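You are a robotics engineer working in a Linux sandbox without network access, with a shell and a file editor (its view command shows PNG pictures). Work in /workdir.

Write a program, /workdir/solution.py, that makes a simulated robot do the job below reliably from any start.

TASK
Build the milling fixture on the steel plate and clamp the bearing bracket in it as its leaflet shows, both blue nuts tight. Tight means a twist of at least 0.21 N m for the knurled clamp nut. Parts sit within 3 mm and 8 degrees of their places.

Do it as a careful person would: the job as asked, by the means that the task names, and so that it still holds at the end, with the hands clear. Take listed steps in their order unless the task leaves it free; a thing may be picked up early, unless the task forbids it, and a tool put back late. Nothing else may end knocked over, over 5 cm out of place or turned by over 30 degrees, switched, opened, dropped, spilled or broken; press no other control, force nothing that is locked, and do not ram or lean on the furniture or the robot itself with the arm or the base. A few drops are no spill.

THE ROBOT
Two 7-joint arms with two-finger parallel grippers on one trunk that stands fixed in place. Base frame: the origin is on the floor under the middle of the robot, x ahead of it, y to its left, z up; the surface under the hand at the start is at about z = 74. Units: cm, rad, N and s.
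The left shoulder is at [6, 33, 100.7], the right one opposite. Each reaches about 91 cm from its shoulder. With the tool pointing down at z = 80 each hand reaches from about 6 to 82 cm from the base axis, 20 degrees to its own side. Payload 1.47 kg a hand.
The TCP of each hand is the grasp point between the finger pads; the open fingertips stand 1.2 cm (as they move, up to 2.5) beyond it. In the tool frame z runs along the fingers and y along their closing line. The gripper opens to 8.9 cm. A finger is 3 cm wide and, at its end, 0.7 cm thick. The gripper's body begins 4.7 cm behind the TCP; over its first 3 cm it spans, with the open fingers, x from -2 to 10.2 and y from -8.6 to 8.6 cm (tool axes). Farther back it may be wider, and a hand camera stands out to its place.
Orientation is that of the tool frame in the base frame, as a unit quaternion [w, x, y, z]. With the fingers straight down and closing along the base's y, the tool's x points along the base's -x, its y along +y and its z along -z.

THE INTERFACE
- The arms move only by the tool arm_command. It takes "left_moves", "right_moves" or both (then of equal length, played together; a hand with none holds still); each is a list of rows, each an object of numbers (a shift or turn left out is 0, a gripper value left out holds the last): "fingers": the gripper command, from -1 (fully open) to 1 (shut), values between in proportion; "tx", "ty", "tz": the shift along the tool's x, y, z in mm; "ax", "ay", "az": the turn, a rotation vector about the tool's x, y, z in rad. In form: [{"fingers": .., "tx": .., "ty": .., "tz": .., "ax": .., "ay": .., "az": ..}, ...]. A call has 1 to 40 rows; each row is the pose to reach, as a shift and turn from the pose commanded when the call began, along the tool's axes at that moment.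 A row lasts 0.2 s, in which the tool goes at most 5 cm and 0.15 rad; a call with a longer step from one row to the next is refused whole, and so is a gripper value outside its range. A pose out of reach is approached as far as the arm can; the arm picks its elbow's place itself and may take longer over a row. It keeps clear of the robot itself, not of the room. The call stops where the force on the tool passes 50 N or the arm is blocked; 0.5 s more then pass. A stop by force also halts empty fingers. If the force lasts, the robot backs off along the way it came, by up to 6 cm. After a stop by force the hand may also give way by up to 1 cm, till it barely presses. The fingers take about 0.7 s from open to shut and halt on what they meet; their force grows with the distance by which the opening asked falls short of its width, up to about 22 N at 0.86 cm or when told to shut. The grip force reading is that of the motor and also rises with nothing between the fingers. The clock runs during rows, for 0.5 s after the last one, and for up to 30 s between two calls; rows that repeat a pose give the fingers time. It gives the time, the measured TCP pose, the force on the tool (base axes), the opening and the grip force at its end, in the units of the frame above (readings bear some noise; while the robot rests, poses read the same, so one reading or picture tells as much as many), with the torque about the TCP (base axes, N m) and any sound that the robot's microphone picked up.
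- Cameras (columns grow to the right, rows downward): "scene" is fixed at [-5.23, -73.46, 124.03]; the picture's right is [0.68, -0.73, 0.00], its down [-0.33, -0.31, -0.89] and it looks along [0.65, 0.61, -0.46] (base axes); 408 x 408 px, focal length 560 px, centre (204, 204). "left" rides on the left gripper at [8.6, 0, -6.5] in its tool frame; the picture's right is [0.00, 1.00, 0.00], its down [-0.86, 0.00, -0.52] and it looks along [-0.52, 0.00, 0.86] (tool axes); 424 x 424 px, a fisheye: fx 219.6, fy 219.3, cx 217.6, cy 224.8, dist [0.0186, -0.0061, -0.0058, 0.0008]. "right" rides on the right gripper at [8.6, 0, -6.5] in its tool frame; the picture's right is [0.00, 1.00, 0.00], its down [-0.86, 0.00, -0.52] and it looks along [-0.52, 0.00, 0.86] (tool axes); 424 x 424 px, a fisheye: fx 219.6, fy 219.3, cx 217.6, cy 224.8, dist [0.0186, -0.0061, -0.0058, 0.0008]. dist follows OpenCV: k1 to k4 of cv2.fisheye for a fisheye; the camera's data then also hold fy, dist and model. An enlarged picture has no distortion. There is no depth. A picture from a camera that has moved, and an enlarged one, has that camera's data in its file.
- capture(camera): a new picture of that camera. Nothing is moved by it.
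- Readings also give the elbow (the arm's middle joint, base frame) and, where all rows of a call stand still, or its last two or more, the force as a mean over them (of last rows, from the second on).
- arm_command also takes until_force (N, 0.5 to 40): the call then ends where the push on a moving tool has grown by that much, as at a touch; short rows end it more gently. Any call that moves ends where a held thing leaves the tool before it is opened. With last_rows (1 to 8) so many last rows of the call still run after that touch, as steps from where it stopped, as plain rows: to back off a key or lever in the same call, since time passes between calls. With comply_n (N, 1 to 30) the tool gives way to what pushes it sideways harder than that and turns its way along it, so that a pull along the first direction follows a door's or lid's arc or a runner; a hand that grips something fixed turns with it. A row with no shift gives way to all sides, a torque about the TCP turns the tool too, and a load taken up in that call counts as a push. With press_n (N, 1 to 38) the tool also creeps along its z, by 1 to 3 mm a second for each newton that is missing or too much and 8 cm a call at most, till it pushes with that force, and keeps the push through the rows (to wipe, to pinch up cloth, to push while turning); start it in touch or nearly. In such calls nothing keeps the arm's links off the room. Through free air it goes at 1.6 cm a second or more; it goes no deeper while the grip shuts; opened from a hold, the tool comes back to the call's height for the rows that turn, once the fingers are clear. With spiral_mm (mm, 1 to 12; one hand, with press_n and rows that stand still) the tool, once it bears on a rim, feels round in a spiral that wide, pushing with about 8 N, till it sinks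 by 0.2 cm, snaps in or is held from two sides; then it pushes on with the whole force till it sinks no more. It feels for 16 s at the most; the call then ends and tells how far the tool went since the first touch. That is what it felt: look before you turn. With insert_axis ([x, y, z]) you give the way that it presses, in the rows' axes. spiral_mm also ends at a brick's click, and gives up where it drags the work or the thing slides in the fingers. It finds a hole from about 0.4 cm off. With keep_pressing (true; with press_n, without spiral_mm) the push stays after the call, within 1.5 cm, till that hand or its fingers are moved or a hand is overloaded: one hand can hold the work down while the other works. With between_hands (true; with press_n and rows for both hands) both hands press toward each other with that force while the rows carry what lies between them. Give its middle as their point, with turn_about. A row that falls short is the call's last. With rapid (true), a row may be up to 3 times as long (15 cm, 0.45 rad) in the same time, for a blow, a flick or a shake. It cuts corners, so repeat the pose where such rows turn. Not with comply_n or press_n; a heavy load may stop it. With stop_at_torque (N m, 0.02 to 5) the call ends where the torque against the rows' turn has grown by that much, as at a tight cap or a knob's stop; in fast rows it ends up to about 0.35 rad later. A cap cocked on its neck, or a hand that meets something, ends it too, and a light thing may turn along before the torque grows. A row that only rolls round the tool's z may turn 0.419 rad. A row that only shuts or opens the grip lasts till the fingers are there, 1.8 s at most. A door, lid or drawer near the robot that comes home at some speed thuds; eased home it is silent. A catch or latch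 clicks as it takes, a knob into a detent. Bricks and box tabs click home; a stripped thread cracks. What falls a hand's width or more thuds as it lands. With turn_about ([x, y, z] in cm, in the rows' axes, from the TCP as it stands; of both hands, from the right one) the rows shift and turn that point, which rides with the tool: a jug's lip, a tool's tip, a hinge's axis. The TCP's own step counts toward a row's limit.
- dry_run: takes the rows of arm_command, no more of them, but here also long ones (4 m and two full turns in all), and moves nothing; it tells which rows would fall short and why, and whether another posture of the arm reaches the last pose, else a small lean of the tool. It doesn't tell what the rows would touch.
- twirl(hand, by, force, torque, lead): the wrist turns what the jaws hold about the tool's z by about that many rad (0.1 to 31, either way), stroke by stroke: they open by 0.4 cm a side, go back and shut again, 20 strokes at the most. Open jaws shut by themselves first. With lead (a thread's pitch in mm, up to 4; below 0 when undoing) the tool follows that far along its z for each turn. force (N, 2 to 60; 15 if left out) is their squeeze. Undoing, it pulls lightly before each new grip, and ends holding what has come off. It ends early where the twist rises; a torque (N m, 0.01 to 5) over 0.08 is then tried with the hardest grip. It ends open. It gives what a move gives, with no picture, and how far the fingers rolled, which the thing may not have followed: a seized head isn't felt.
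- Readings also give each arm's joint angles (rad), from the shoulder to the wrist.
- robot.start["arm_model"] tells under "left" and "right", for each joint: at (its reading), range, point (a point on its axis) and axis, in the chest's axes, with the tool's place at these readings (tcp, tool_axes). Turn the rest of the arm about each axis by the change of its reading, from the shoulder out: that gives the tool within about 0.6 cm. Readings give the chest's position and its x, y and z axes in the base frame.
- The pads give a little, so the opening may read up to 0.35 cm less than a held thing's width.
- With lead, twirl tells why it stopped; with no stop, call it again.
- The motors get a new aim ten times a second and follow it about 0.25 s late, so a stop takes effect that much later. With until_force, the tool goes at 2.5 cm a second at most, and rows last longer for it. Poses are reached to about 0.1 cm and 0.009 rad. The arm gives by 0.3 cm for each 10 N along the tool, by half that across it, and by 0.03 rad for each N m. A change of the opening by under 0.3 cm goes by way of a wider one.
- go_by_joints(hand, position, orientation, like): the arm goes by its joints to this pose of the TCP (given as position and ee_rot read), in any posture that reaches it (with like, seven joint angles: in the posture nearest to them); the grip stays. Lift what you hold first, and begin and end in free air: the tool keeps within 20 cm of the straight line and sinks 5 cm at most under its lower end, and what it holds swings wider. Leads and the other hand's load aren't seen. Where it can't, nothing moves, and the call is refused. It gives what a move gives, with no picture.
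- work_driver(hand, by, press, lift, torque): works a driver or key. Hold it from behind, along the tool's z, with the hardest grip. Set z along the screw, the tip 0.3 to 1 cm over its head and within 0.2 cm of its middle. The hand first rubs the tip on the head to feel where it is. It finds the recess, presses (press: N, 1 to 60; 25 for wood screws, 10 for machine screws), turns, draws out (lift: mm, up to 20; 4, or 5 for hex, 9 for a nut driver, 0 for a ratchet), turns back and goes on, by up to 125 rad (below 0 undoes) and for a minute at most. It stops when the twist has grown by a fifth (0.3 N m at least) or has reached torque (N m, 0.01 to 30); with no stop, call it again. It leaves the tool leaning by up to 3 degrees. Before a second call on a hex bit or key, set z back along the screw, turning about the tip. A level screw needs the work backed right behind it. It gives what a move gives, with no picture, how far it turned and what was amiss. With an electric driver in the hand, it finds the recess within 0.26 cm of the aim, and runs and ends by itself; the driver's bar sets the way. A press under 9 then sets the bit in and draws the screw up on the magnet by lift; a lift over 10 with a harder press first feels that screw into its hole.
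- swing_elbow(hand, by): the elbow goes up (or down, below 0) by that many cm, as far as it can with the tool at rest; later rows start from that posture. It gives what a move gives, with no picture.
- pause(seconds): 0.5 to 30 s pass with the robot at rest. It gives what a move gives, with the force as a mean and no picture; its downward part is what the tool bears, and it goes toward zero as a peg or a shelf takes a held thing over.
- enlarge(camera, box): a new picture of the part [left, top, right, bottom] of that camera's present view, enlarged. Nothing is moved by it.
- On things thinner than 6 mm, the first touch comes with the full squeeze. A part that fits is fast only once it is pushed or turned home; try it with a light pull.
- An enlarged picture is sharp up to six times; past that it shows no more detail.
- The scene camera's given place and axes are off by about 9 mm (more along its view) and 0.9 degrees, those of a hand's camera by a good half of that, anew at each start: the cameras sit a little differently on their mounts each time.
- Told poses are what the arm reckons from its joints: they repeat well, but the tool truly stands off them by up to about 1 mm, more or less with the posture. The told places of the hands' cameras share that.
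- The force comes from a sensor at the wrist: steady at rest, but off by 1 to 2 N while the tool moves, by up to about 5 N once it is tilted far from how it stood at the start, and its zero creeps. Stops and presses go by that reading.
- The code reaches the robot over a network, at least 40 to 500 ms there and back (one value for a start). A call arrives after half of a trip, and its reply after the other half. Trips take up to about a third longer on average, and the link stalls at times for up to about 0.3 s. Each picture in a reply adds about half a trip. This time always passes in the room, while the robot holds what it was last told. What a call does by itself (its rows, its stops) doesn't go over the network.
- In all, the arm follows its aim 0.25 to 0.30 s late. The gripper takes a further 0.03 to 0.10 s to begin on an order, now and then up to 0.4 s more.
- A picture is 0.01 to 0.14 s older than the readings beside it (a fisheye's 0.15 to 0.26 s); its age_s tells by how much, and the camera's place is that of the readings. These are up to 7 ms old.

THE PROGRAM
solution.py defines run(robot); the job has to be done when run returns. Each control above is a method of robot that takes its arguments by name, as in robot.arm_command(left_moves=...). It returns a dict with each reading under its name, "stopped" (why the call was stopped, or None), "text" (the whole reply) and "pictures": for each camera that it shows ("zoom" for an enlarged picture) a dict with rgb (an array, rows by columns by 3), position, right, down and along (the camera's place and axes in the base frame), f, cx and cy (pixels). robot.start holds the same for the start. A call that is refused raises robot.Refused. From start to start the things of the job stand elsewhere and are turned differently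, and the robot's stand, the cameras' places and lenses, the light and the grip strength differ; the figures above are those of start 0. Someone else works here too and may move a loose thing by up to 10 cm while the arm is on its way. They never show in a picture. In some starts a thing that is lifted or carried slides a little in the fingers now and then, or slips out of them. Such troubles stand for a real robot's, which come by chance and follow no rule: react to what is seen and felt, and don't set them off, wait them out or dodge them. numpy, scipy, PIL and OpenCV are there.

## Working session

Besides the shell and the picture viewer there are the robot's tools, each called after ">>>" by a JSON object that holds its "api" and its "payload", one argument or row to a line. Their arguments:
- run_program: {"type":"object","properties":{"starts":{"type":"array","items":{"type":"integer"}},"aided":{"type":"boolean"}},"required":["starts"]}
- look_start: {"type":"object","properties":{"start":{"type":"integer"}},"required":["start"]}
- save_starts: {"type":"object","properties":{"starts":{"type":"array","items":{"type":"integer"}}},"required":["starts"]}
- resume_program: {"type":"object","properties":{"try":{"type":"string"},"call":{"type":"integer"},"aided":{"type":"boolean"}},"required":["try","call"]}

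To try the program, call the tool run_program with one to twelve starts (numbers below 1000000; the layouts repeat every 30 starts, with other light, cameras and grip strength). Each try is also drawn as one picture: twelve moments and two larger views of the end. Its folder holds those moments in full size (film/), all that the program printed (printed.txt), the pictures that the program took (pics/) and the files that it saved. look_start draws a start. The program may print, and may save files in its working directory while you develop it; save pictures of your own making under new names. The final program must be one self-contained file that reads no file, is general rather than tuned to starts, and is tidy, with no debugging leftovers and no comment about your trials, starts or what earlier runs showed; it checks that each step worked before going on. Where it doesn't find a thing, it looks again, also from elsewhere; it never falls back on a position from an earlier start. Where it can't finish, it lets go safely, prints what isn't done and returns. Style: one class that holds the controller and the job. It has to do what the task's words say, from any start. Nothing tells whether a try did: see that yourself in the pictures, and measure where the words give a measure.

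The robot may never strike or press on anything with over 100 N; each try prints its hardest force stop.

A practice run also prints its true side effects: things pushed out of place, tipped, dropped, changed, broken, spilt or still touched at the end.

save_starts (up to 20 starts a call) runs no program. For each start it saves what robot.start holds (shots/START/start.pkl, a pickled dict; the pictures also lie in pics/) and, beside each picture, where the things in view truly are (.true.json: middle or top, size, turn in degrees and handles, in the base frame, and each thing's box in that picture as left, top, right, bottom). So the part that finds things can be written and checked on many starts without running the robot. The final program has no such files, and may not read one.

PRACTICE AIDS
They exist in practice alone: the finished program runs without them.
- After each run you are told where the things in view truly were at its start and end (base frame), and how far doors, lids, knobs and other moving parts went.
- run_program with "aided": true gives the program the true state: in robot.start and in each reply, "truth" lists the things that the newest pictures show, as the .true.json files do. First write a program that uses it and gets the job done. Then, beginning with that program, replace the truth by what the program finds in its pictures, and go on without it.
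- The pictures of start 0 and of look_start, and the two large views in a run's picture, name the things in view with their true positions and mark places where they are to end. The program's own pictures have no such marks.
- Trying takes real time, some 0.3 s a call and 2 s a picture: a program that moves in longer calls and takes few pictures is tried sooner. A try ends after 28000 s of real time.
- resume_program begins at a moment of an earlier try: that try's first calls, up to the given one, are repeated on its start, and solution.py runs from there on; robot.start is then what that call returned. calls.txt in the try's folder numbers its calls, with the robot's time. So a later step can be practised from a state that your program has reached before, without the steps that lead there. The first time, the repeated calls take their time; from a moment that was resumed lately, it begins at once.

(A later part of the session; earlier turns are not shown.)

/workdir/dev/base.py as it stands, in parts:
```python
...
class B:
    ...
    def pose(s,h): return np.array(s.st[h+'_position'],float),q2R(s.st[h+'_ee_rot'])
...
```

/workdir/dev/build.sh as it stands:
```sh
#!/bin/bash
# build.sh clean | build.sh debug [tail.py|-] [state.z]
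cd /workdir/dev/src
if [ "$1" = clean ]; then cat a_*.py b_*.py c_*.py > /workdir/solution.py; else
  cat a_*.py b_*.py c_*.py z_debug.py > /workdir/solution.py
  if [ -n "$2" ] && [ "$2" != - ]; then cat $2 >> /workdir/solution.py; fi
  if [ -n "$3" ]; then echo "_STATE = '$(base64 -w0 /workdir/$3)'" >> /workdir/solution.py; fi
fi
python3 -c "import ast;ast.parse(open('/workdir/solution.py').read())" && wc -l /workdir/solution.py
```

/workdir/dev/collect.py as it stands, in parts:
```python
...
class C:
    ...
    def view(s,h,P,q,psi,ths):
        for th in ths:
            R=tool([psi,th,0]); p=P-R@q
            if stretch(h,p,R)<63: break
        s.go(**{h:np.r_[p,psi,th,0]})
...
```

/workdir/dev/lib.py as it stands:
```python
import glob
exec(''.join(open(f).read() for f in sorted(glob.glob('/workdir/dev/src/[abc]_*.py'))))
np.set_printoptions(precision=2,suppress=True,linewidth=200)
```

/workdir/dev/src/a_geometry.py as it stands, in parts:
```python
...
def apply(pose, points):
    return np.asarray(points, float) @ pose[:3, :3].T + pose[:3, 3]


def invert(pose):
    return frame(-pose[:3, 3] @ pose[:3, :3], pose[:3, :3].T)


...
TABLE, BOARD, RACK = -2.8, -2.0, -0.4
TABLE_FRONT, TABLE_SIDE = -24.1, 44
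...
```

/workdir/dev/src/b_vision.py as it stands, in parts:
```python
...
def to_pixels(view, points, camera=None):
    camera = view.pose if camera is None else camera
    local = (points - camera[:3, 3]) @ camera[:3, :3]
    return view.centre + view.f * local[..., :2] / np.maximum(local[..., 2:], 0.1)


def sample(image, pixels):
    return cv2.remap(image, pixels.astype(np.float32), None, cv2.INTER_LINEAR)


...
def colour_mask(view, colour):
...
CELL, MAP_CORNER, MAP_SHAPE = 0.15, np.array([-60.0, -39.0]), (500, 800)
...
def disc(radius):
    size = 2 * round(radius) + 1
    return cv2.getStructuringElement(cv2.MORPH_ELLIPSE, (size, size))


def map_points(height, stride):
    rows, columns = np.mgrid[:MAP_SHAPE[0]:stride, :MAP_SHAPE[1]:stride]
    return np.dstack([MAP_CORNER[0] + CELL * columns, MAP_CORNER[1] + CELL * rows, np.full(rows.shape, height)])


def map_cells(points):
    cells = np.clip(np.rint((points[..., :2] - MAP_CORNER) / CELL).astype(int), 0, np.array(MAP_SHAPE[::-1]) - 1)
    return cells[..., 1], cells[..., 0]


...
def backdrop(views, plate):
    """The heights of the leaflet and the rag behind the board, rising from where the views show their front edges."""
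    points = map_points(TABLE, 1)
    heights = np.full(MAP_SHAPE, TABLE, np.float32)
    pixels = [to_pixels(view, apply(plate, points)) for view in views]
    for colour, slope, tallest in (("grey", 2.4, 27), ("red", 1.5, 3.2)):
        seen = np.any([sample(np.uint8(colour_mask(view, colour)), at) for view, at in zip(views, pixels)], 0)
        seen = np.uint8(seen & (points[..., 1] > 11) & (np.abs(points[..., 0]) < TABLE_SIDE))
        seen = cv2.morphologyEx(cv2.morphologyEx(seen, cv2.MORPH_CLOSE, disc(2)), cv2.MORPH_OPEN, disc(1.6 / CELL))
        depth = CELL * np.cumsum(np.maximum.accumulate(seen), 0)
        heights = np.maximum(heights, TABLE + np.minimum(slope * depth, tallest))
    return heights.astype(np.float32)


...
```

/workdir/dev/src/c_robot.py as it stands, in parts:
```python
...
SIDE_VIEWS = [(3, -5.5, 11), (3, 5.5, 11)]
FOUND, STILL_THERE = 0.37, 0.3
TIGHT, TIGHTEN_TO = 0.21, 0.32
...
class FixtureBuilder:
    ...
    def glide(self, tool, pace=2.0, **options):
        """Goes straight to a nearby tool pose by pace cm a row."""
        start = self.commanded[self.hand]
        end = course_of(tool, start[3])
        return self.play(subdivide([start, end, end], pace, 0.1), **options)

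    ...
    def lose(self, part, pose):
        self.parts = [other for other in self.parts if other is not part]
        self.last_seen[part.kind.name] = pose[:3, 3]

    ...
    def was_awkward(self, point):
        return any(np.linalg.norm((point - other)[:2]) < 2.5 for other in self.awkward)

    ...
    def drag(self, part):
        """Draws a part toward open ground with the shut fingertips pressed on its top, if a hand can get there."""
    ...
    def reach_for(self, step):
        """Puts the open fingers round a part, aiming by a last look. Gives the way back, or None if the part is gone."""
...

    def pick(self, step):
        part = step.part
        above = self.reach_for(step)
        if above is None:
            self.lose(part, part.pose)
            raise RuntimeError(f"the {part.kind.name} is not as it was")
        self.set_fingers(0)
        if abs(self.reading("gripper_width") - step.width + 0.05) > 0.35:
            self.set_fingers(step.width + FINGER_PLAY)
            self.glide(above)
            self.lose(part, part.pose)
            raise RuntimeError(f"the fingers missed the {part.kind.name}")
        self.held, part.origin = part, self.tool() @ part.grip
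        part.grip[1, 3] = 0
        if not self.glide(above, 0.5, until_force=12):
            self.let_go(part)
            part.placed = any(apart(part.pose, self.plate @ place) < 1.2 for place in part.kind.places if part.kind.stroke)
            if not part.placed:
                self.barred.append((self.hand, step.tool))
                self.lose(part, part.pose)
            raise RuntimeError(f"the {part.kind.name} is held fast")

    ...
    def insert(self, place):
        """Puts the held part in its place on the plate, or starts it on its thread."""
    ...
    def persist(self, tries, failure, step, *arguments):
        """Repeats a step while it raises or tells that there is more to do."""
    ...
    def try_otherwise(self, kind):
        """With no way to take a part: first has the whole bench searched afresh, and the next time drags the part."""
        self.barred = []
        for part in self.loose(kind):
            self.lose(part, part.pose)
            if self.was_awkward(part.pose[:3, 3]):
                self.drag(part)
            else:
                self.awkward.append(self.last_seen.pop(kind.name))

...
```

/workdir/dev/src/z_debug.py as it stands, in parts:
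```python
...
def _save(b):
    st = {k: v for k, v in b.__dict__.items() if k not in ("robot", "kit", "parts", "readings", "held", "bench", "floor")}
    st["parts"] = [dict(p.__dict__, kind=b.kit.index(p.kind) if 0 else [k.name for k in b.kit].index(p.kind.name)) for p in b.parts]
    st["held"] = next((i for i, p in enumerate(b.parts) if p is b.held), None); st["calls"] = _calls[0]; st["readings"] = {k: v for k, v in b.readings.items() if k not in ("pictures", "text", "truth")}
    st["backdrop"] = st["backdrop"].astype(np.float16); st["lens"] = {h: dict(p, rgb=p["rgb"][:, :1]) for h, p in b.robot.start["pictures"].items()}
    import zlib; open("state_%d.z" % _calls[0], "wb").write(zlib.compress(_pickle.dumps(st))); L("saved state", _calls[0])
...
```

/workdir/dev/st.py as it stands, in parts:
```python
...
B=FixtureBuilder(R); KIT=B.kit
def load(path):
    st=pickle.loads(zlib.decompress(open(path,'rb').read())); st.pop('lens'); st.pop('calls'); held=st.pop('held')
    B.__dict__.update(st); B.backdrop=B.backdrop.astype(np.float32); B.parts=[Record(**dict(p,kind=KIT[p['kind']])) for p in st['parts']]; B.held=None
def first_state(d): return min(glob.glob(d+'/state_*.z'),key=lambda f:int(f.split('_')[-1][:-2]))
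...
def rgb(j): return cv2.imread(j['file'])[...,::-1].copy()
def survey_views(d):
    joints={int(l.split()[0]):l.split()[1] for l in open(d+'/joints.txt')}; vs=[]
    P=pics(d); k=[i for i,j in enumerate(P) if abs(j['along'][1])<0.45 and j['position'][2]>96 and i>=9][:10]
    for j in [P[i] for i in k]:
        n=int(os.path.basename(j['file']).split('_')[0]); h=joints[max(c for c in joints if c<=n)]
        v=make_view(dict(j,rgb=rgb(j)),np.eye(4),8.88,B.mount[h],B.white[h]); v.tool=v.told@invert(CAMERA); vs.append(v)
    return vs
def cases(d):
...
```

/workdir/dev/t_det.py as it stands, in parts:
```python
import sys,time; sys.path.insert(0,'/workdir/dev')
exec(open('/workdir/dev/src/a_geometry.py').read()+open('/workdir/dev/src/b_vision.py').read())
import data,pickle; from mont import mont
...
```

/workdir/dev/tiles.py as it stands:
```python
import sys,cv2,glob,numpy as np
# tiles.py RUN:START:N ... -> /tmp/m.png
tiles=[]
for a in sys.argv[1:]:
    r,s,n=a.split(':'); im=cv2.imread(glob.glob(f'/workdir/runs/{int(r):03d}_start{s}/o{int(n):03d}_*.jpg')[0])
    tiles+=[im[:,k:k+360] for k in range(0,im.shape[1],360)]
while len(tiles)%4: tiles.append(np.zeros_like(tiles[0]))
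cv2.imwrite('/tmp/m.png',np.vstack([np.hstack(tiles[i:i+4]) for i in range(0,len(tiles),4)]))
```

View /tmp/m2.png

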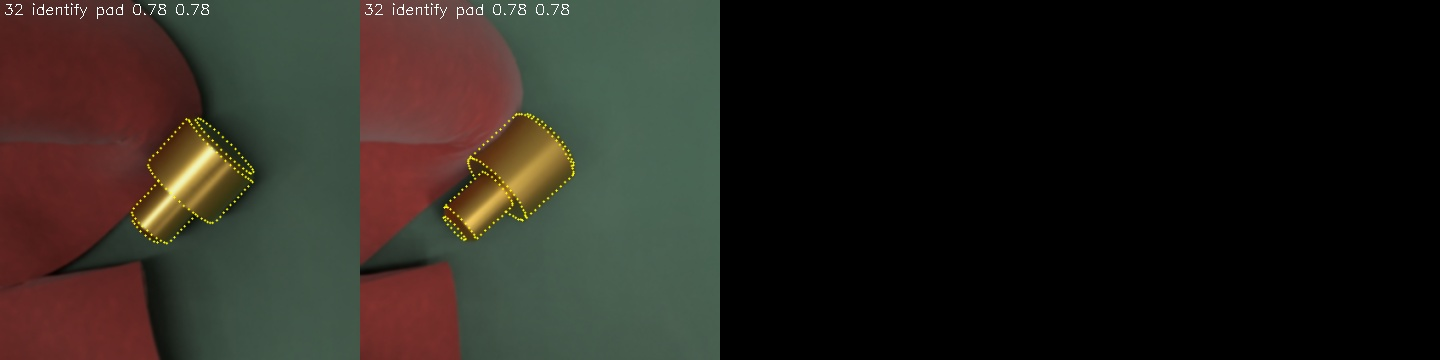

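```bash
cd /workdir; cat > /tmp/tail.py <<'E'
def _main(b):
    kind = b.kit[0]
    for place in kind.places:
        b.persist(8, "x", b.advance, kind, place)
E
dev/build.sh debug /tmp/tail.py runs/012_start47/state_272.z
```

```text
1661 /workdir/solution.py
```

>>> {"api": "resume_program", "payload": {
  "try": "012_start47",
  "call": 272,
  "aided": true
}}

```text
start 47: the program ran to its end; ended at 751 s after 191 calls; force stops 0; side effects: none; picture: runs/015_start47/film.png
truly, at the start (base frame, cm): rest pad middle [74.1, 7.7, 75.3], turned 159.0 degrees; rest pad middle [71.1, 13.3, 76.1], turned -7.0 degrees; rest pad middle [64.7, 32.0, 75.3], turned 106.0 degrees; locating pin middle [51.8, 34.6, 76.1], turned 83.0 degrees; locating pin middle [39.1, -1.6, 76.1], turned -78.0 degrees; heel post middle [58.8, 29.6, 77.0], turned 155.0 degrees; heel post middle [49.8, 32.1, 75.1], turned -156.0 degrees; bearing bracket middle [43.1, 6.6, 76.5], turned 102.0 degrees; clamping strap middle [43.8, -26.3, 75.4], turned -157.0 degrees; thick washer middle [55.0, -21.0, 75.9], turned -90.0 degrees; clamping strap middle [44.7, -36.4, 75.4], turned -100.0 degrees; thick washer middle [55.0, -26.5, 75.9], turned -90.0 degrees; knurled clamp nut middle [44.8, -17.6, 75.7], turned -4.0 degrees; knurled clamp nut middle [49.8, -10.1, 75.7], turned 28.0 degrees; fixture plate middle [62.0, -3.0, 78.3], turned -90.0 degrees; fixture kit board middle [57.0, -3.0, 75.2], turned -90.0 degrees
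truly, at the end (base frame, cm): rest pad middle [46.9, -2.8, 75.7], turned 179.0 degrees; rest pad middle [60.3, 1.0, 76.9], turned 35.0 degrees; rest pad middle [63.7, 1.0, 76.9], turned 76.0 degrees; locating pin middle [51.8, 34.6, 76.1], turned 83.0 degrees; locating pin middle [39.1, -1.6, 76.1], turned -78.0 degrees; heel post middle [58.8, 29.6, 77.0], turned 155.0 degrees; heel post middle [49.8, 32.1, 75.1], turned -155.0 degrees; bearing bracket middle [43.1, 6.6, 76.5], turned 102.0 degrees; clamping strap middle [43.8, -26.3, 75.4], turned -157.0 degrees; thick washer middle [55.0, -21.0, 75.9], turned -90.0 degrees; clamping strap middle [44.7, -36.4, 75.4], turned -100.0 degrees; thick washer middle [55.0, -26.5, 75.9], turned -90.0 degrees; knurled clamp nut middle [44.8, -17.6, 75.7], turned -4.0 degrees; knurled clamp nut middle [49.8, -10.1, 75.7], turned 28.0 degrees; fixture kit board middle [57.0, -3.0, 75.2], turned -90.0 degrees; fixture plate middle [62.0, -3.0, 78.3], turned -90.0 degrees
line 1634, in _save
    import zlib; open("state_%d.z" % _calls[0], "wb").write(zlib.compress(_pickle.dumps(st))); L("saved state", _calls[0])
                                                                          ~~~~~~~~~~~~~^^^^
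AttributeError: Can't get local object '_load.<locals>.<lambda>'

placed 2 cpu 142 events 4
```

```bash
cd /workdir; sed -i 's/if k not in ("robot", "kit", "parts", "readings", "held", "bench", "floor")/if k not in ("robot", "kit", "parts", "readings", "held", "bench", "floor", "prepare")/' dev/src/z_debug.py; cut -c1-230 runs/015_start47/log.txt
```

```text
[ 433 c312]    shows#0 identify pad [84.    9.29 74.9 ] T90 0.79 /0.91  err [ 0.1  -0.01  0.  ] trueT90
[ 433 c312] identify pad [83.56  9.12 75.  ] =>   cpu3.4
[ 433 c312] search pad [4.  0.  0.1] T0 =>   cpu6.6
[ 433 c312] plan pad [4.  0.  0.1] T0 =>   cpu25.3
[ 433 c312] !! advance pad [4.  0.  0.1] T0 RAISED no rest pad was found that a hand can take
[ 494 c342]      go_by_joints {'hand': 'right', 'position': [45.0, -56.0, 100.0], 'orientation': [0.0, 0.9650925008813304, -0.2619092681495244, 0.0], 'like': [-0.53, 0.1, 0, 1.9, 0, 1.3, 0]} -> [ 44.95 -56.02  99.97] F [-0.3  0.4 
[ 496 c342] unwind =>   cpu0.0
[ 507 c351]      go_by_joints {'hand': 'left', 'position': [45.0, 56.0, 100.0], 'orientation': [0.0, 0.9650925008813304, 0.2619092681495244, 0.0], 'like': [-0.53, 0.1, 0, 1.9, 0, 1.3, 0]} -> [45.   56.03 99.99] F [ 0.3 -0.2 -0.1] 
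[ 508 c351] unwind =>   cpu0.0
[ 515 c357]    shows#1 identify pad [ 77.38 -11.22  74.9 ] T90 0.37 /0.37 LOW err [ 13.68 -12.22  -2.  ] trueT0
[ 515 c357] identify pad [ 77.43 -11.17  75.  ] =>   cpu3.4
[ 523 c363]    shows#2 identify pad [ 78.44 -10.56  75.15] T104 0.33 /0.00 LOW err [ 14.74 -11.56  -1.75] trueT0
[ 523 c363] identify pad [ 78.49 -12.27  75.  ] =>   cpu3.4
[ 538 c371]    shows#3 identify pad [83.97  9.28 74.9 ] T90 0.78 /0.90  err [ 0.07 -0.02  0.  ] trueT90
[ 538 c371] identify pad [83.55  9.11 75.  ] =>   cpu3.5
[ 538 c371] search pad [4.  0.  0.1] T0 =>   cpu13.3
[ 538 c371] plan pad [4.  0.  0.1] T0 =>   cpu21.2
[ 565 c375]      arm_command {'until_force': 3} -> [84.35  8.68 78.69] F [-0.2 -0.6  0.6] M [0.07 0.   0.07] w 0.0 g 21.7 | stopped in row 23 (left hand): the force on the tool changed by as muc
[ 570 c376]      arm_command {'press_n': 4, 'insert_axis': [-0.4797879920097289, 0.002110486780978027, 0.877381917165392]} -> [80.85  7.26 76.92] F [2.8 1.4 3.7] M [ 0.04 -0.04  0.02] w 0.0 g 22.4 | None
[ 578 c378] drag pad[83.97  9.28 74.9 ] T90 =>   cpu0.3
[ 578 c378] !! advance pad [4.  0.  0.1] T0 RAISED no rest pad was found that a hand can take
[ 592 c393]    shows#4 identify pad [83.02  8.81 74.9 ] T90 0.82 /0.94  err [0.12 0.01 0.  ] trueT90
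[ 592 c393] identify pad [82.44  8.53 75.  ] =>   cpu3.2
[ 592 c393] search pad [4.  0.  0.1] T0 =>   cpu3.8
[ 592 c393] plan pad [4.  0.  0.1] T0 =>   cpu23.4
[ 622 c397]      arm_command {'until_force': 3} -> [83.36  8.15 78.68] F [ 0.5 -0.7  0.5] M [0.07 0.06 0.05] w 0.0 g 22.2 | stopped in row 22 (left hand): the force on the tool changed by as muc
[ 627 c398]      arm_command {'press_n': 4, 'insert_axis': [-0.47712624194330694, -0.0024561350874298116, 0.8788313357234647]} -> [79.9   6.84 76.93] F [2.6 1.2 3.5] M [ 0.06 -0.02  0.04] w 0.0 g 21.2 | None
[ 635 c400] drag pad[83.02  8.81 74.9 ] T90 =>   cpu0.4
[ 635 c400] !! advance pad [4.  0.  0.1] T0 RAISED no rest pad was found that a hand can take
[ 650 c416]    shows#5 identify pad [82.4   8.59 74.9 ] T90 0.82 /0.94  err [ 0.1  -0.01  0.  ] trueT90
[ 650 c416] identify pad [81.85  8.31 75.  ] =>   cpu3.0
[ 650 c416] search pad [4.  0.  0.1] T0 =>   cpu3.6
[ 650 c416] plan pad [4.  0.  0.1] T0 =>   cpu22.2
[ 680 c421]      arm_command {'until_force': 3} -> [82.7   7.94 78.68] F [ 0.  -0.3  1. ] M [0.02 0.04 0.04] w 0.0 g 22.6 | stopped in row 22 (left hand): the force on the tool changed by as muc
[ 684 c422]      arm_command {'press_n': 4, 'insert_axis': [-0.4787100105884497, 0.0008947139817574445, 0.8779726221524777]} -> [79.23  6.56 76.93] F [3.1 0.9 3.8] M [ 0.05 -0.03  0.03] w 0.0 g 23.0 | None
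[ 692 c424] drag pad[82.4   8.59 74.9 ] T90 =>   cpu0.4
[ 692 c424] !! advance pad [4.  0.  0.1] T0 RAISED no rest pad was found that a hand can take
[ 707 c440]    shows#6 identify pad [81.46  8.21 74.9 ] T90 0.81 /0.93  err [ 0.06  0.01 -0.  ] trueT90
[ 707 c440] identify pad [80.95  7.87 75.  ] =>   cpu3.7
[ 707 c440] search pad [4.  0.  0.1] T0 =>   cpu4.3
[ 707 c440] plan pad [4.  0.  0.1] T0 => pad[81.46  8.21 74.9 ] T90 left cost 8.8 w1.8 tool [81.42  8.19 77.06 -1.17  0.52  0.02] rest [47.04 -2.83 75.7 ] T90  cpu11.1
[ 727 c445]    shows#7 reach_for pad [81.48  8.2  74.91] T90 0.77 /0.89  err [ 0.08 -0.    0.01] trueT90
[ 728 c447]      arm_command {'until_force': 6} -> [81.43  8.11 76.99] F [ 0.3  0.3 -0.6] M [-0.09  0.03  0.  ] w 2.89 g 0.0 | None
[ 730 c447] reach_for pad[81.48  8.2  74.91] T90 left cost 8.8 w1.8 tool [81.42  8.19 77.06 -1.17  0.52  0.02] rest [47.04 -2.83 75.7 ] T90 => [81.39  8.15 79.79] T150  cpu0.2
[ 731 c449]      arm_command {'until_force': 12} -> [81.41  8.11 79.73] F [ 0.5  0.1 -0.9] M [-0.06  0.06 -0.01] w 1.75 g 28.3 | None
[ 733 c449] pick pad[81.48  8.2  74.91] T90 left cost 8.8 w1.8 tool [81.42  8.19 77.06 -1.17  0.52  0.02] rest [47.04 -2.83 75.7 ] T90 =>  grip [-1.09  0.    1.78] axis [ 0.87 -0.    0.5 ] w 1.75 F [ 0.5  0.1 -0.9] cpu0.2
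[ 738 c452] carry [47.04 -2.83 75.7 ] T90 1.5 0.0 => [47.04 -2.83 75.7 ] T90 course [47.05 -2.9  79.25 -1.58  0.52 -0.  ] cpu0.2
[ 738 c453]    shows#8 check_hold pad [47.16 -2.93 77.  ] T90 0.73 /0.85  err [ 0.16 -0.13  0.  ] trueT90
[ 738 c453]    shows#9 check_hold pad [47.15 -2.84 76.6 ] T89 0.52 /0.64  err [ 0.15 -0.04 -0.4 ] trueT90
[ 738 c453]    shows#10 check_hold pad [47.12 -2.7  76.08] T89 0.43 /0.55  err [ 0.12  0.1  -0.92] trueT90
[ 738 c453]    shows#11 check_hold pad [47.16 -2.94 77.02] T90 0.73 /0.85  err [ 0.16 -0.14  0.02] trueT90
[ 738 c453] check_hold => 0.09 grip [-1.06 -0.09  1.77] axis [ 0.87 -0.    0.5 ] w 1.75 cpu0.4
[ 738 c453] aim [47.04 -2.83 75.7 ] T90 => [46.95 -2.87 77.76] T150 course [46.95 -2.87 77.76 -1.58  0.52  0.  ] cpu0.0
[ 740 c455]      arm_command {'until_force': 3} -> [46.95 -2.87 77.78] F [ 0.5  0.3 -1. ] M [-0.11  0.07 -0.01] w 1.75 g 28.1 | stopped in row 8 (left hand): the force on the tool changed by as much
[ 751 c463]    shows#12 identify pad [47.   -2.81 75.7 ] T90 0.80 /0.92  err [ 0.1  -0.01  0.  ] trueT90
[ 751 c463] identify pad [47.04 -2.83 75.8 ] =>   cpu3.1
[ 751 c463] set_down [47.04 -2.83 75.7 ] T90 =>   cpu3.7
[ 751 c463] advance pad [4.  0.  0.1] T0 => True  cpu19.4
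[ 751 c463] Traceback (most recent call last):
  File "solution.py", line 1653, in run
    try: _main(b)
         ~~~~~^^^
  File "solution.py", line 1660, in _main
    b.persist(8, "x", b.advance, kind, place)
    ~~~~~~~~~^^^^^^^^^^^^^^^^^^^^^^^^^^^^^^^^
  File "solution.py", line 1467, in persist
    if not step(*arguments):
           ~~~~^^^^^^^^^^^^
  File "solution.py", line 1626, in g
    if name in ("advance", "prepare", "tighten"): _save(self)
                                                  ~~~~~^^^^^^
  File "solution.py", line 1634, in _save
    import zlib; open("state_%d.z" % _calls[0], "wb").write(zlib.compress(_pickle.dumps(st))); L("saved state", _calls[0])
                                                                          ~~~~~~~~~~~~~^^^^
AttributeError: Can't get local object '_load.<locals>.<lambda>'
```

```bash
cd /workdir; python3 - <<'E'
p='dev/src/c_robot.py'; s=open(p).read()
s=s.replace('''FOUND, STILL_THERE = 0.37, 0.3''','''SURE, FOUND, STILL_THERE = 0.5, 0.37, 0.3''')
s=s.replace('''    def pick(self, step):
        part = step.part
        above = self.reach_for(step)
        if above is None:
            self.lose(part, part.pose)
            raise''','''    def miss(self, part):
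        """Forgets a part that was not as it seemed. If it never showed well, the next search tries other spots first."""
        self.lose(part, part.pose)
        if part.shown < SURE:
            self.awkward.append(self.last_seen.pop(part.kind.name))

    def pick(self, step):
        part = step.part
        above = self.reach_for(step)
        if above is None:
            self.miss(part)
            raise''')
s=s.replace('''            self.glide(above)
            self.lose(part, part.pose)
            raise RuntimeError(f"the fingers missed''','''            self.glide(above)
            self.miss(part)
            raise RuntimeError(f"the fingers missed''')
s=s.replace('''            if self.was_awkward(part.pose[:3, 3]):
                self.drag(part)''','''            if self.was_awkward(part.pose[:3, 3]) and part.shown > SURE:
                self.drag(part)''')
open(p,'w').write(s)
E
python3 dev/tiles.py 015:47:1 015:47:2; dev/build.sh debug
```

```text
1662 /workdir/solution.py
```

View /tmp/m.png

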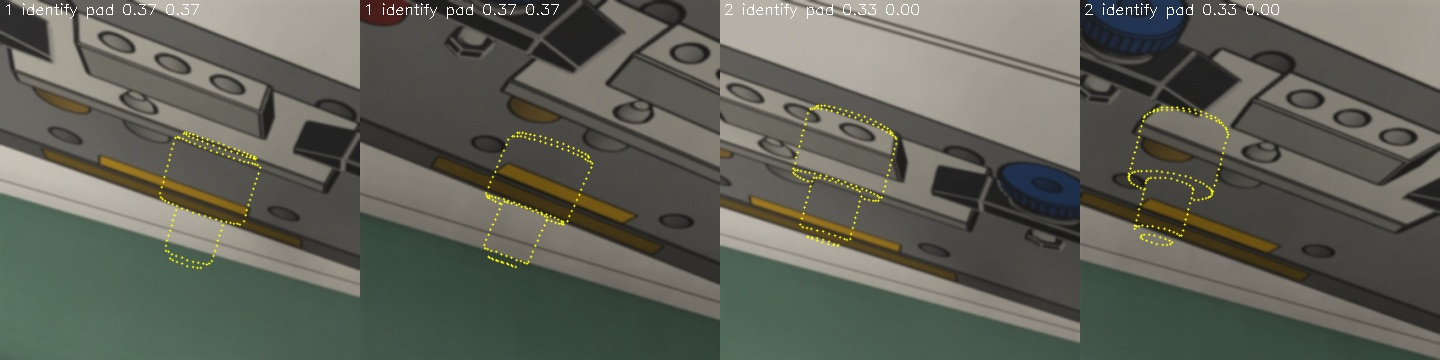

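```bash
cd /workdir; cat > /tmp/t8.py <<'E'
import sys; sys.path.insert(0,'/workdir/dev')
from st import *
for d in sorted(glob.glob('/workdir/runs/01[345]_start*')):
    if not os.path.exists(d+'/cases.pkl'): continue
    try: load(first_state(d))
    except Exception:
        if '015' in d: load('/workdir/runs/012_start47/state_272.z')
        else: continue
    for c in pickle.load(open(d+'/cases.pkl','rb')):
        if c['where']!='identify': continue
        q=apply(invert(c['plate']),c['pose'][:3,3])
        if q[1]<11: continue
        ts=[t for t in c['truth'] or [] if t['name'].split()[-1]==c['kind'].split()[-1] and np.linalg.norm(np.array(t['centre'])-c['pose'][:3,3])<1.5]
        print(d[-12:],c['n'],c['kind'].split()[-1],q,'h %.1f'%(B.backdrop[map_cells(q)]-TABLE),'TRUE' if ts else '')
E
python3 /tmp/t8.py | awk '{k=$1 $3 int($5); if(!(k in s)){s[k]=1; print}}' | head -70
```

```text
013_start103 13 pin [-24.21  13.37  -2.06] h -0.0 TRUE
013_start105 13 pin [-5.87 14.35 -1.92] h 1.4 
013_start105 14 pin [-17.02  13.    -2.06] h -0.0 TRUE
013_start108 15 pin [ 2.24 14.64 -1.87] h 4.0 
013_start108 17 pin [18.22 12.45 -2.06] h 0.4 
013_start108 20 pin [14.06 13.25 -2.05] h 1.8 
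013_start112 5 pad [-22.54  11.66  -1.5 ] h -0.0 TRUE
013_start112 6 pad [ 2.5  22.11 -1.65] h -0.0 
013_start112 7 pad [20.64 22.81 -1.47] h -0.0 
013_start113 12 pin [-9.78 11.7  -0.65] h -0.0 TRUE
013_start117 0 nut [ 4.9  12.62 -1.36] h -0.0 TRUE
013_start118 19 pin [-26.78  13.46  -2.06] h -0.0 TRUE
013_start119 3 post [-23.75  13.48  -1.79] h -0.0 TRUE
/013_start90 18 pin [29.64 14.5  -1.5 ] h 2.5 
/013_start90 19 pin [-19.74  13.43  -2.05] h -0.0 TRUE
014_start120 13 pin [-19.84  13.5   -2.04] h -0.0 TRUE
014_start120 14 pin [29.36 14.17 -1.92] h 1.8 
014_start120 17 pin [19.88 16.03 -1.69] h 2.9 
014_start133 13 pin [-3.52 15.56 -1.77] h 2.2 
014_start133 14 pin [-23.44  12.66  -1.62] h -0.0 TRUE
014_start133 15 pin [ 4.   18.07 -0.65] h -0.0 
014_start133 16 pin [26.46 21.09 -1.72] h -0.0 
014_start133 52 pin [-5.91 19.99 -1.96] h 10.8 
014_start133 80 pin [ 3.77 17.89 -1.41] h -0.0 
014_start133 100 pin [-5.93 20.07 -1.99] h 10.8 
014_start133 107 pin [-24.11  13.69  -2.05] h -0.0 TRUE
014_start133 117 pin [ 2.73 16.62 -1.71] h 1.8 
014_start133 228 pin [ 5.   18.33 -0.64] h -0.0 
014_start135 13 pin [-16.71  13.2   -2.02] h -0.0 TRUE
014_start135 84 washer [ 3.27 16.07 -1.71] h -0.0 
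014_start135 87 washer [ 2.92 16.02 -1.71] h -0.0 
014_start135 96 washer [ 4.17 16.4  -1.72] h -0.0 
014_start138 12 pin [-6.67 13.91 -1.84] h 2.5 
014_start141 6 pad [ 5.81 17.98 -1.65] h -0.0 
014_start142 5 pad [-22.55  11.99  -1.5 ] h -0.0 TRUE
014_start143 12 pin [-9.45 11.99 -0.65] h -0.0 TRUE
014_start147 0 nut [ 4.71 12.33 -1.36] h -0.0 TRUE
014_start148 13 pin [30.68 12.87 -1.78] h 2.2 
014_start148 14 pin [-26.79  13.64  -2.04] h -0.0 TRUE
014_start148 16 pin [ 1.74 17.23 -2.06] h 1.8 
014_start148 17 pin [-6.48 17.78 -2.01] h 2.5 
014_start148 57 pin [ 2.16 16.48 -1.77] h 1.1 
014_start149 3 post [-23.4   13.12  -1.77] h -0.0 TRUE
014_start149 4 post [-15.02  17.66  -1.77] h 0.7 
014_start149 5 post [-14.87  19.36  -1.75] h 2.9 
014_start149 58 post [-14.56  22.44  -1.69] h 3.2 
014_start149 59 post [-29.4   24.2   -1.47] h 3.2 
014_start149 61 post [-16.94  16.05  -1.79] h 0.5 
014_start149 62 post [-12.38  23.46  -2.18] h -0.0 
014_start149 68 post [-19.35  14.29  -1.7 ] h -0.0 
014_start149 69 post [-28.31  18.34  -1.55] h 1.6 
014_start149 82 post [-17.    15.73  -2.14] h -0.0 
014_start149 87 post [-14.46  21.85  -1.79] h 3.2 
/015_start47 0 pad [-12.26  21.91  -1.9 ] h -0.0 TRUE
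/015_start47 1 pad [ 8.27 15.37 -1.9 ] h -0.0 
/015_start47 2 pad [ 7.61 16.43 -1.65] h -0.0 
/015_start47 4 pad [-11.77  20.94  -1.9 ] h -0.0 TRUE
/015_start47 6 pad [-11.17  19.38  -1.9 ] h -0.0 TRUE
```

```bash
cd /workdir; cat > /tmp/t9.py <<'E'
import sys; sys.path.insert(0,'/workdir/dev')
from st import *
rows=[]
for d in ['013_start112','014_start135','014_start133','014_start141']:
    d='/workdir/runs/'+d; load(first_state(d)); V=survey_views(d)
    pts=map_points(TABLE,1); mos=np.zeros((*MAP_SHAPE,3),np.float32); best=np.full(MAP_SHAPE,9.)
    for v in V:
        px=to_pixels(v,apply(B.plate,pts)); r=np.linalg.norm(px/v.rgb.shape[0]-.5,axis=2,ord=np.inf); m=(r<best)&(r<.5); mos[m]=sample(v.rgb,px)[m]; best[m]=r[m]
    im=np.uint8(mos.clip(0,255))[...,::-1].copy()
    for lev,col in ((0.1,(0,255,255)),(3.4,(255,0,255))):
        cs,_=cv2.findContours(np.uint8(B.backdrop>TABLE+lev),cv2.RETR_LIST,cv2.CHAIN_APPROX_NONE); cv2.drawContours(im,cs,-1,col,1)
    rows.append(cv2.flip(im,0)[:300])
cv2.imwrite('/tmp/m.png',np.vstack([np.hstack(rows[:2]),np.hstack(rows[2:])]))
E
python3 /tmp/t9.py
```

```text
(no output)
```

View /tmp/m.png

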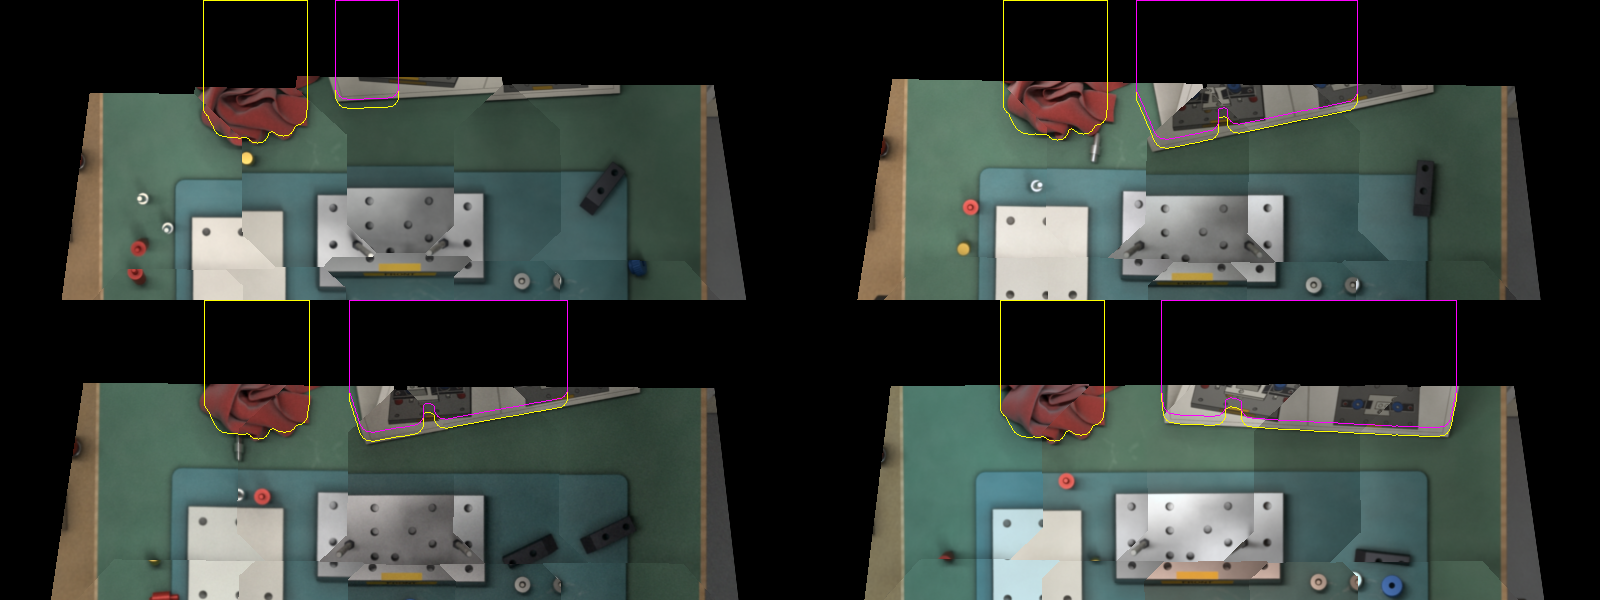

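```bash
cd /workdir; python3 - <<'E'
p='dev/src/b_vision.py'; s=open(p).read()
old=s[s.index('    for colour, slope, tallest in (("grey"'):s.index('        heights = np.maximum(heights, TABLE + np.minimum(slope')]
new='''    unseen = ~np.any([sample(np.ones(view.rgb.shape[:2], np.uint8), at) for view, at in zip(views, pixels)], 0)
    for colour, gap, slope, tallest in (("grey", 2.5, 2.4, 27), ("red", 0, 1.5, 3.2)):
        seen = np.any([sample(np.uint8(colour_mask(view, colour)), at) for view, at in zip(views, pixels)], 0)
        seen = cv2.morphologyEx(np.uint8(seen | unseen), cv2.MORPH_CLOSE, disc(2))
        seen = cv2.morphologyEx(seen, cv2.MORPH_OPEN, disc(1.6 / CELL)) & ~unseen
        seen &= (points[..., 1] > 11) & (np.abs(points[..., 0]) < TABLE_SIDE - 4)
        depth = CELL * np.cumsum(cv2.morphologyEx(np.maximum.accumulate(seen), cv2.MORPH_CLOSE, disc(gap / CELL)), 0)
'''
s=s.replace(old,new)
open(p,'w').write(s)
E
cat > /tmp/t9.py <<'E'
import sys; sys.path.insert(0,'/workdir/dev')
from st import *
rows=[]
for d in sorted(glob.glob('/workdir/runs/01[34]_start*')):
    try: load(first_state(d)); V=survey_views(d)
    except Exception: continue
    old=B.backdrop; B.backdrop=backdrop(V,B.plate)
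    pts=map_points(TABLE,1); mos=np.zeros((*MAP_SHAPE,3),np.float32); best=np.full(MAP_SHAPE,9.)
    for v in V:
        px=to_pixels(v,apply(B.plate,pts)); r=np.linalg.norm(px/v.rgb.shape[0]-.5,axis=2,ord=np.inf); m=(r<best)&(r<.5); mos[m]=sample(v.rgb,px)[m]; best[m]=r[m]
    im=np.uint8(mos.clip(0,255))[...,::-1].copy()
    for bd,lev,col in ((old,0.1,(255,0,255)),(B.backdrop,0.1,(0,255,255))):
        cs,_=cv2.findContours(np.uint8(bd>TABLE+lev),cv2.RETR_LIST,cv2.CHAIN_APPROX_NONE); cv2.drawContours(im,cs,-1,col,1)
    rows.append(cv2.flip(im,0)[55:185,60:760])
rows=rows[:len(rows)//2*2]
cv2.imwrite('/tmp/m.png',np.vstack([np.hstack(rows[i:i+2]) for i in range(0,len(rows),2)]))
E
python3 /tmp/t9.py
```

```text
(no output)
```

View /tmp/m.png

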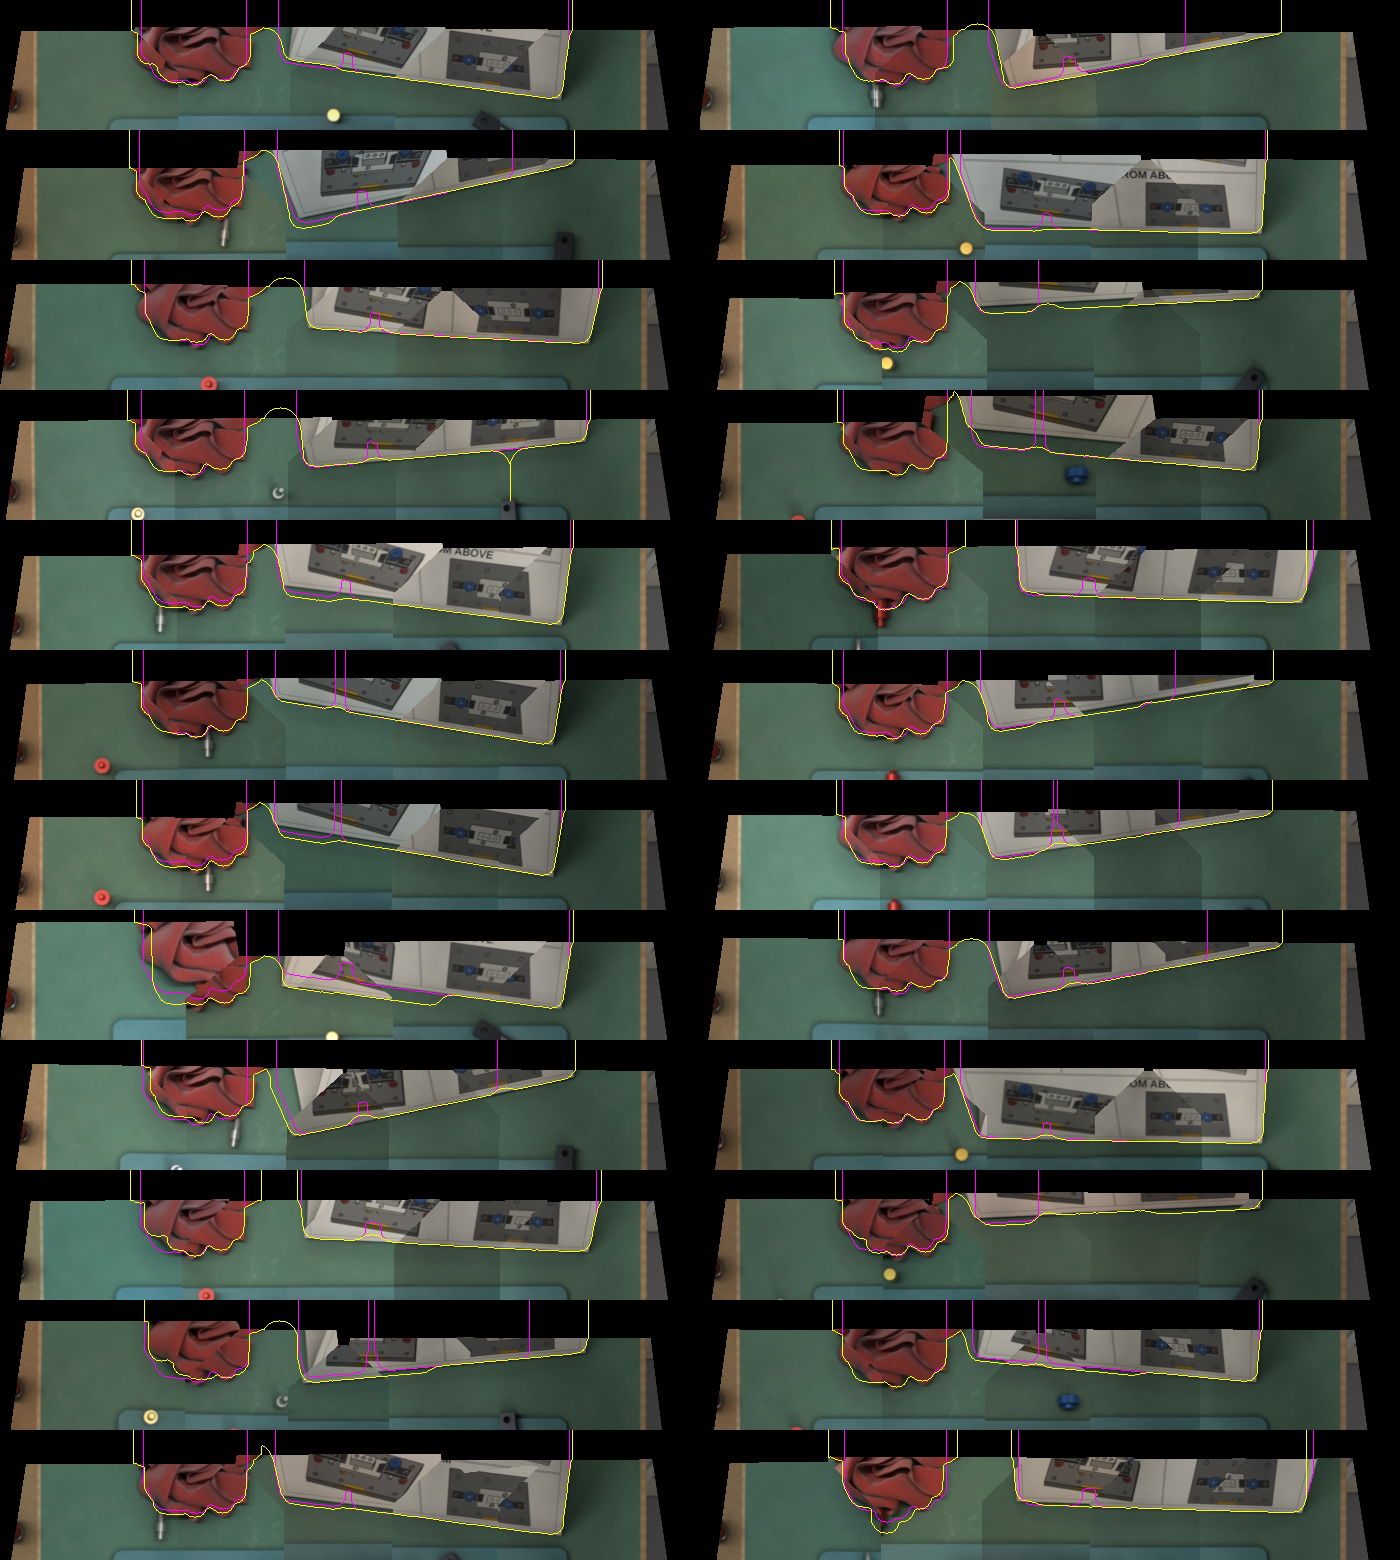

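```bash
cd /workdir; python3 - <<'E'
p='dev/src/b_vision.py'; s=open(p).read()
old=s[s.index('        seen = cv2.morphologyEx(np.uint8(seen | unseen)'):s.index('        depth = CELL * np.cumsum(cv2')]
new='''        seen = np.uint8((seen | unseen) & (points[..., 1] > 11) & (np.abs(points[..., 0]) < TABLE_SIDE - 4))
        seen = cv2.morphologyEx(cv2.morphologyEx(seen, cv2.MORPH_CLOSE, disc(2)), cv2.MORPH_OPEN, disc(1.6 / CELL)) & ~unseen
'''
s=s.replace(old,new)
open(p,'w').write(s)
E
sed -i "s/01\[34\]_start\*/01[34]_start1[14][39]/" /tmp/t9.py; sed -i 's/\[55:185,60:760\])/[55:185,160:400]); rows[-1]=cv2.resize(rows[-1],None,fx=3,fy=3)/' /tmp/t9.py; python3 /tmp/t9.py; grep -n "survey\|shows#[3-5] " runs/014_start149/log.txt | head
```

```text
18:[ 146 c95]    shows#3 identify post [75.18 10.41 75.02] T91 0.34 LOW  err [-0.12 -0.09  0.02] trueT90
20:[ 155 c101]    shows#4 identify post [79.71  2.02 75.02] T88 0.24 LOW  err [ 4.41 -8.48  0.02] trueT90
22:[ 163 c107]    shows#5 identify post [81.41  1.88 75.04] T92 0.20 LOW  err [ 6.11 -8.62  0.04] trueT90
```

View /tmp/m.png

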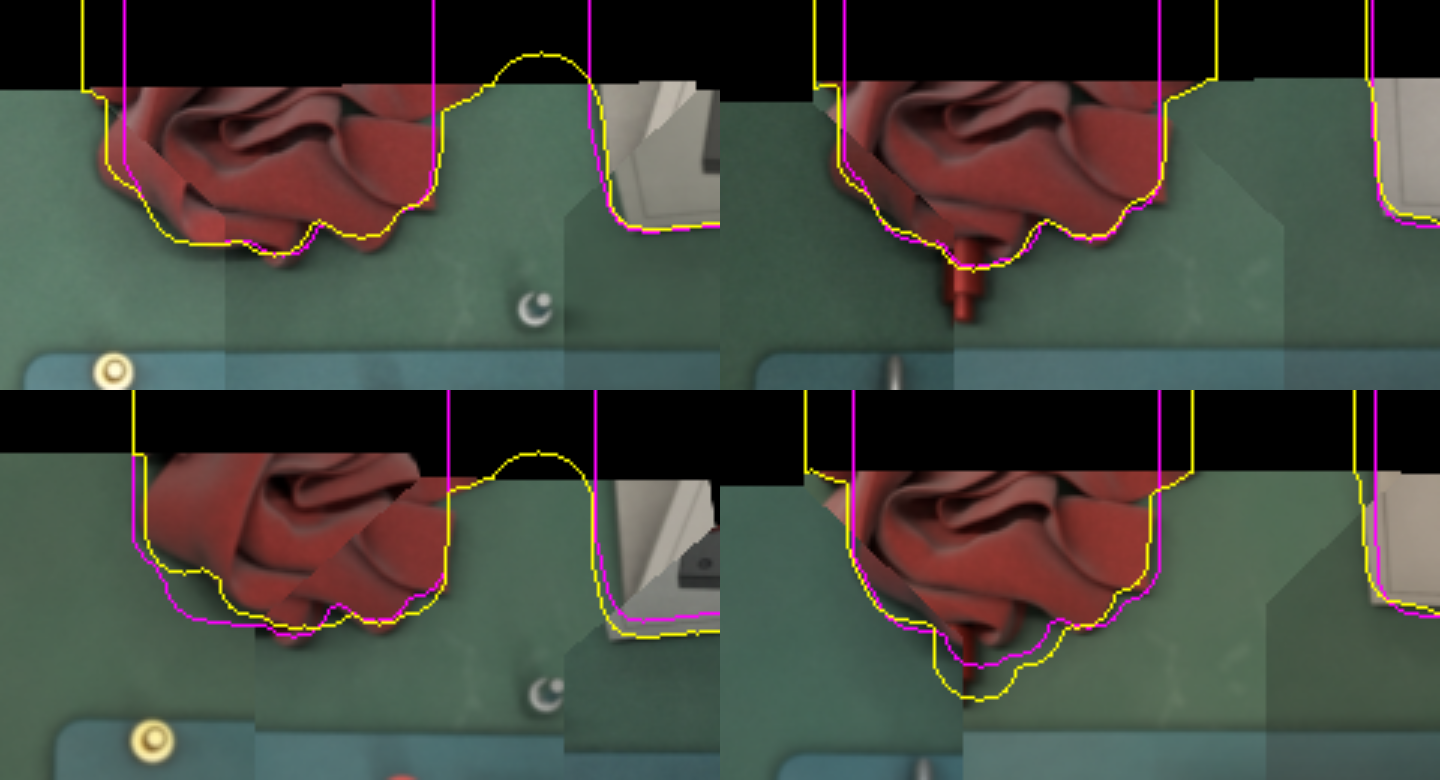

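```bash
cd /workdir; dev/build.sh debug; rm -rf dev/src_v4; cp -r dev/src dev/src_v4
```

```text
1663 /workdir/solution.py
```

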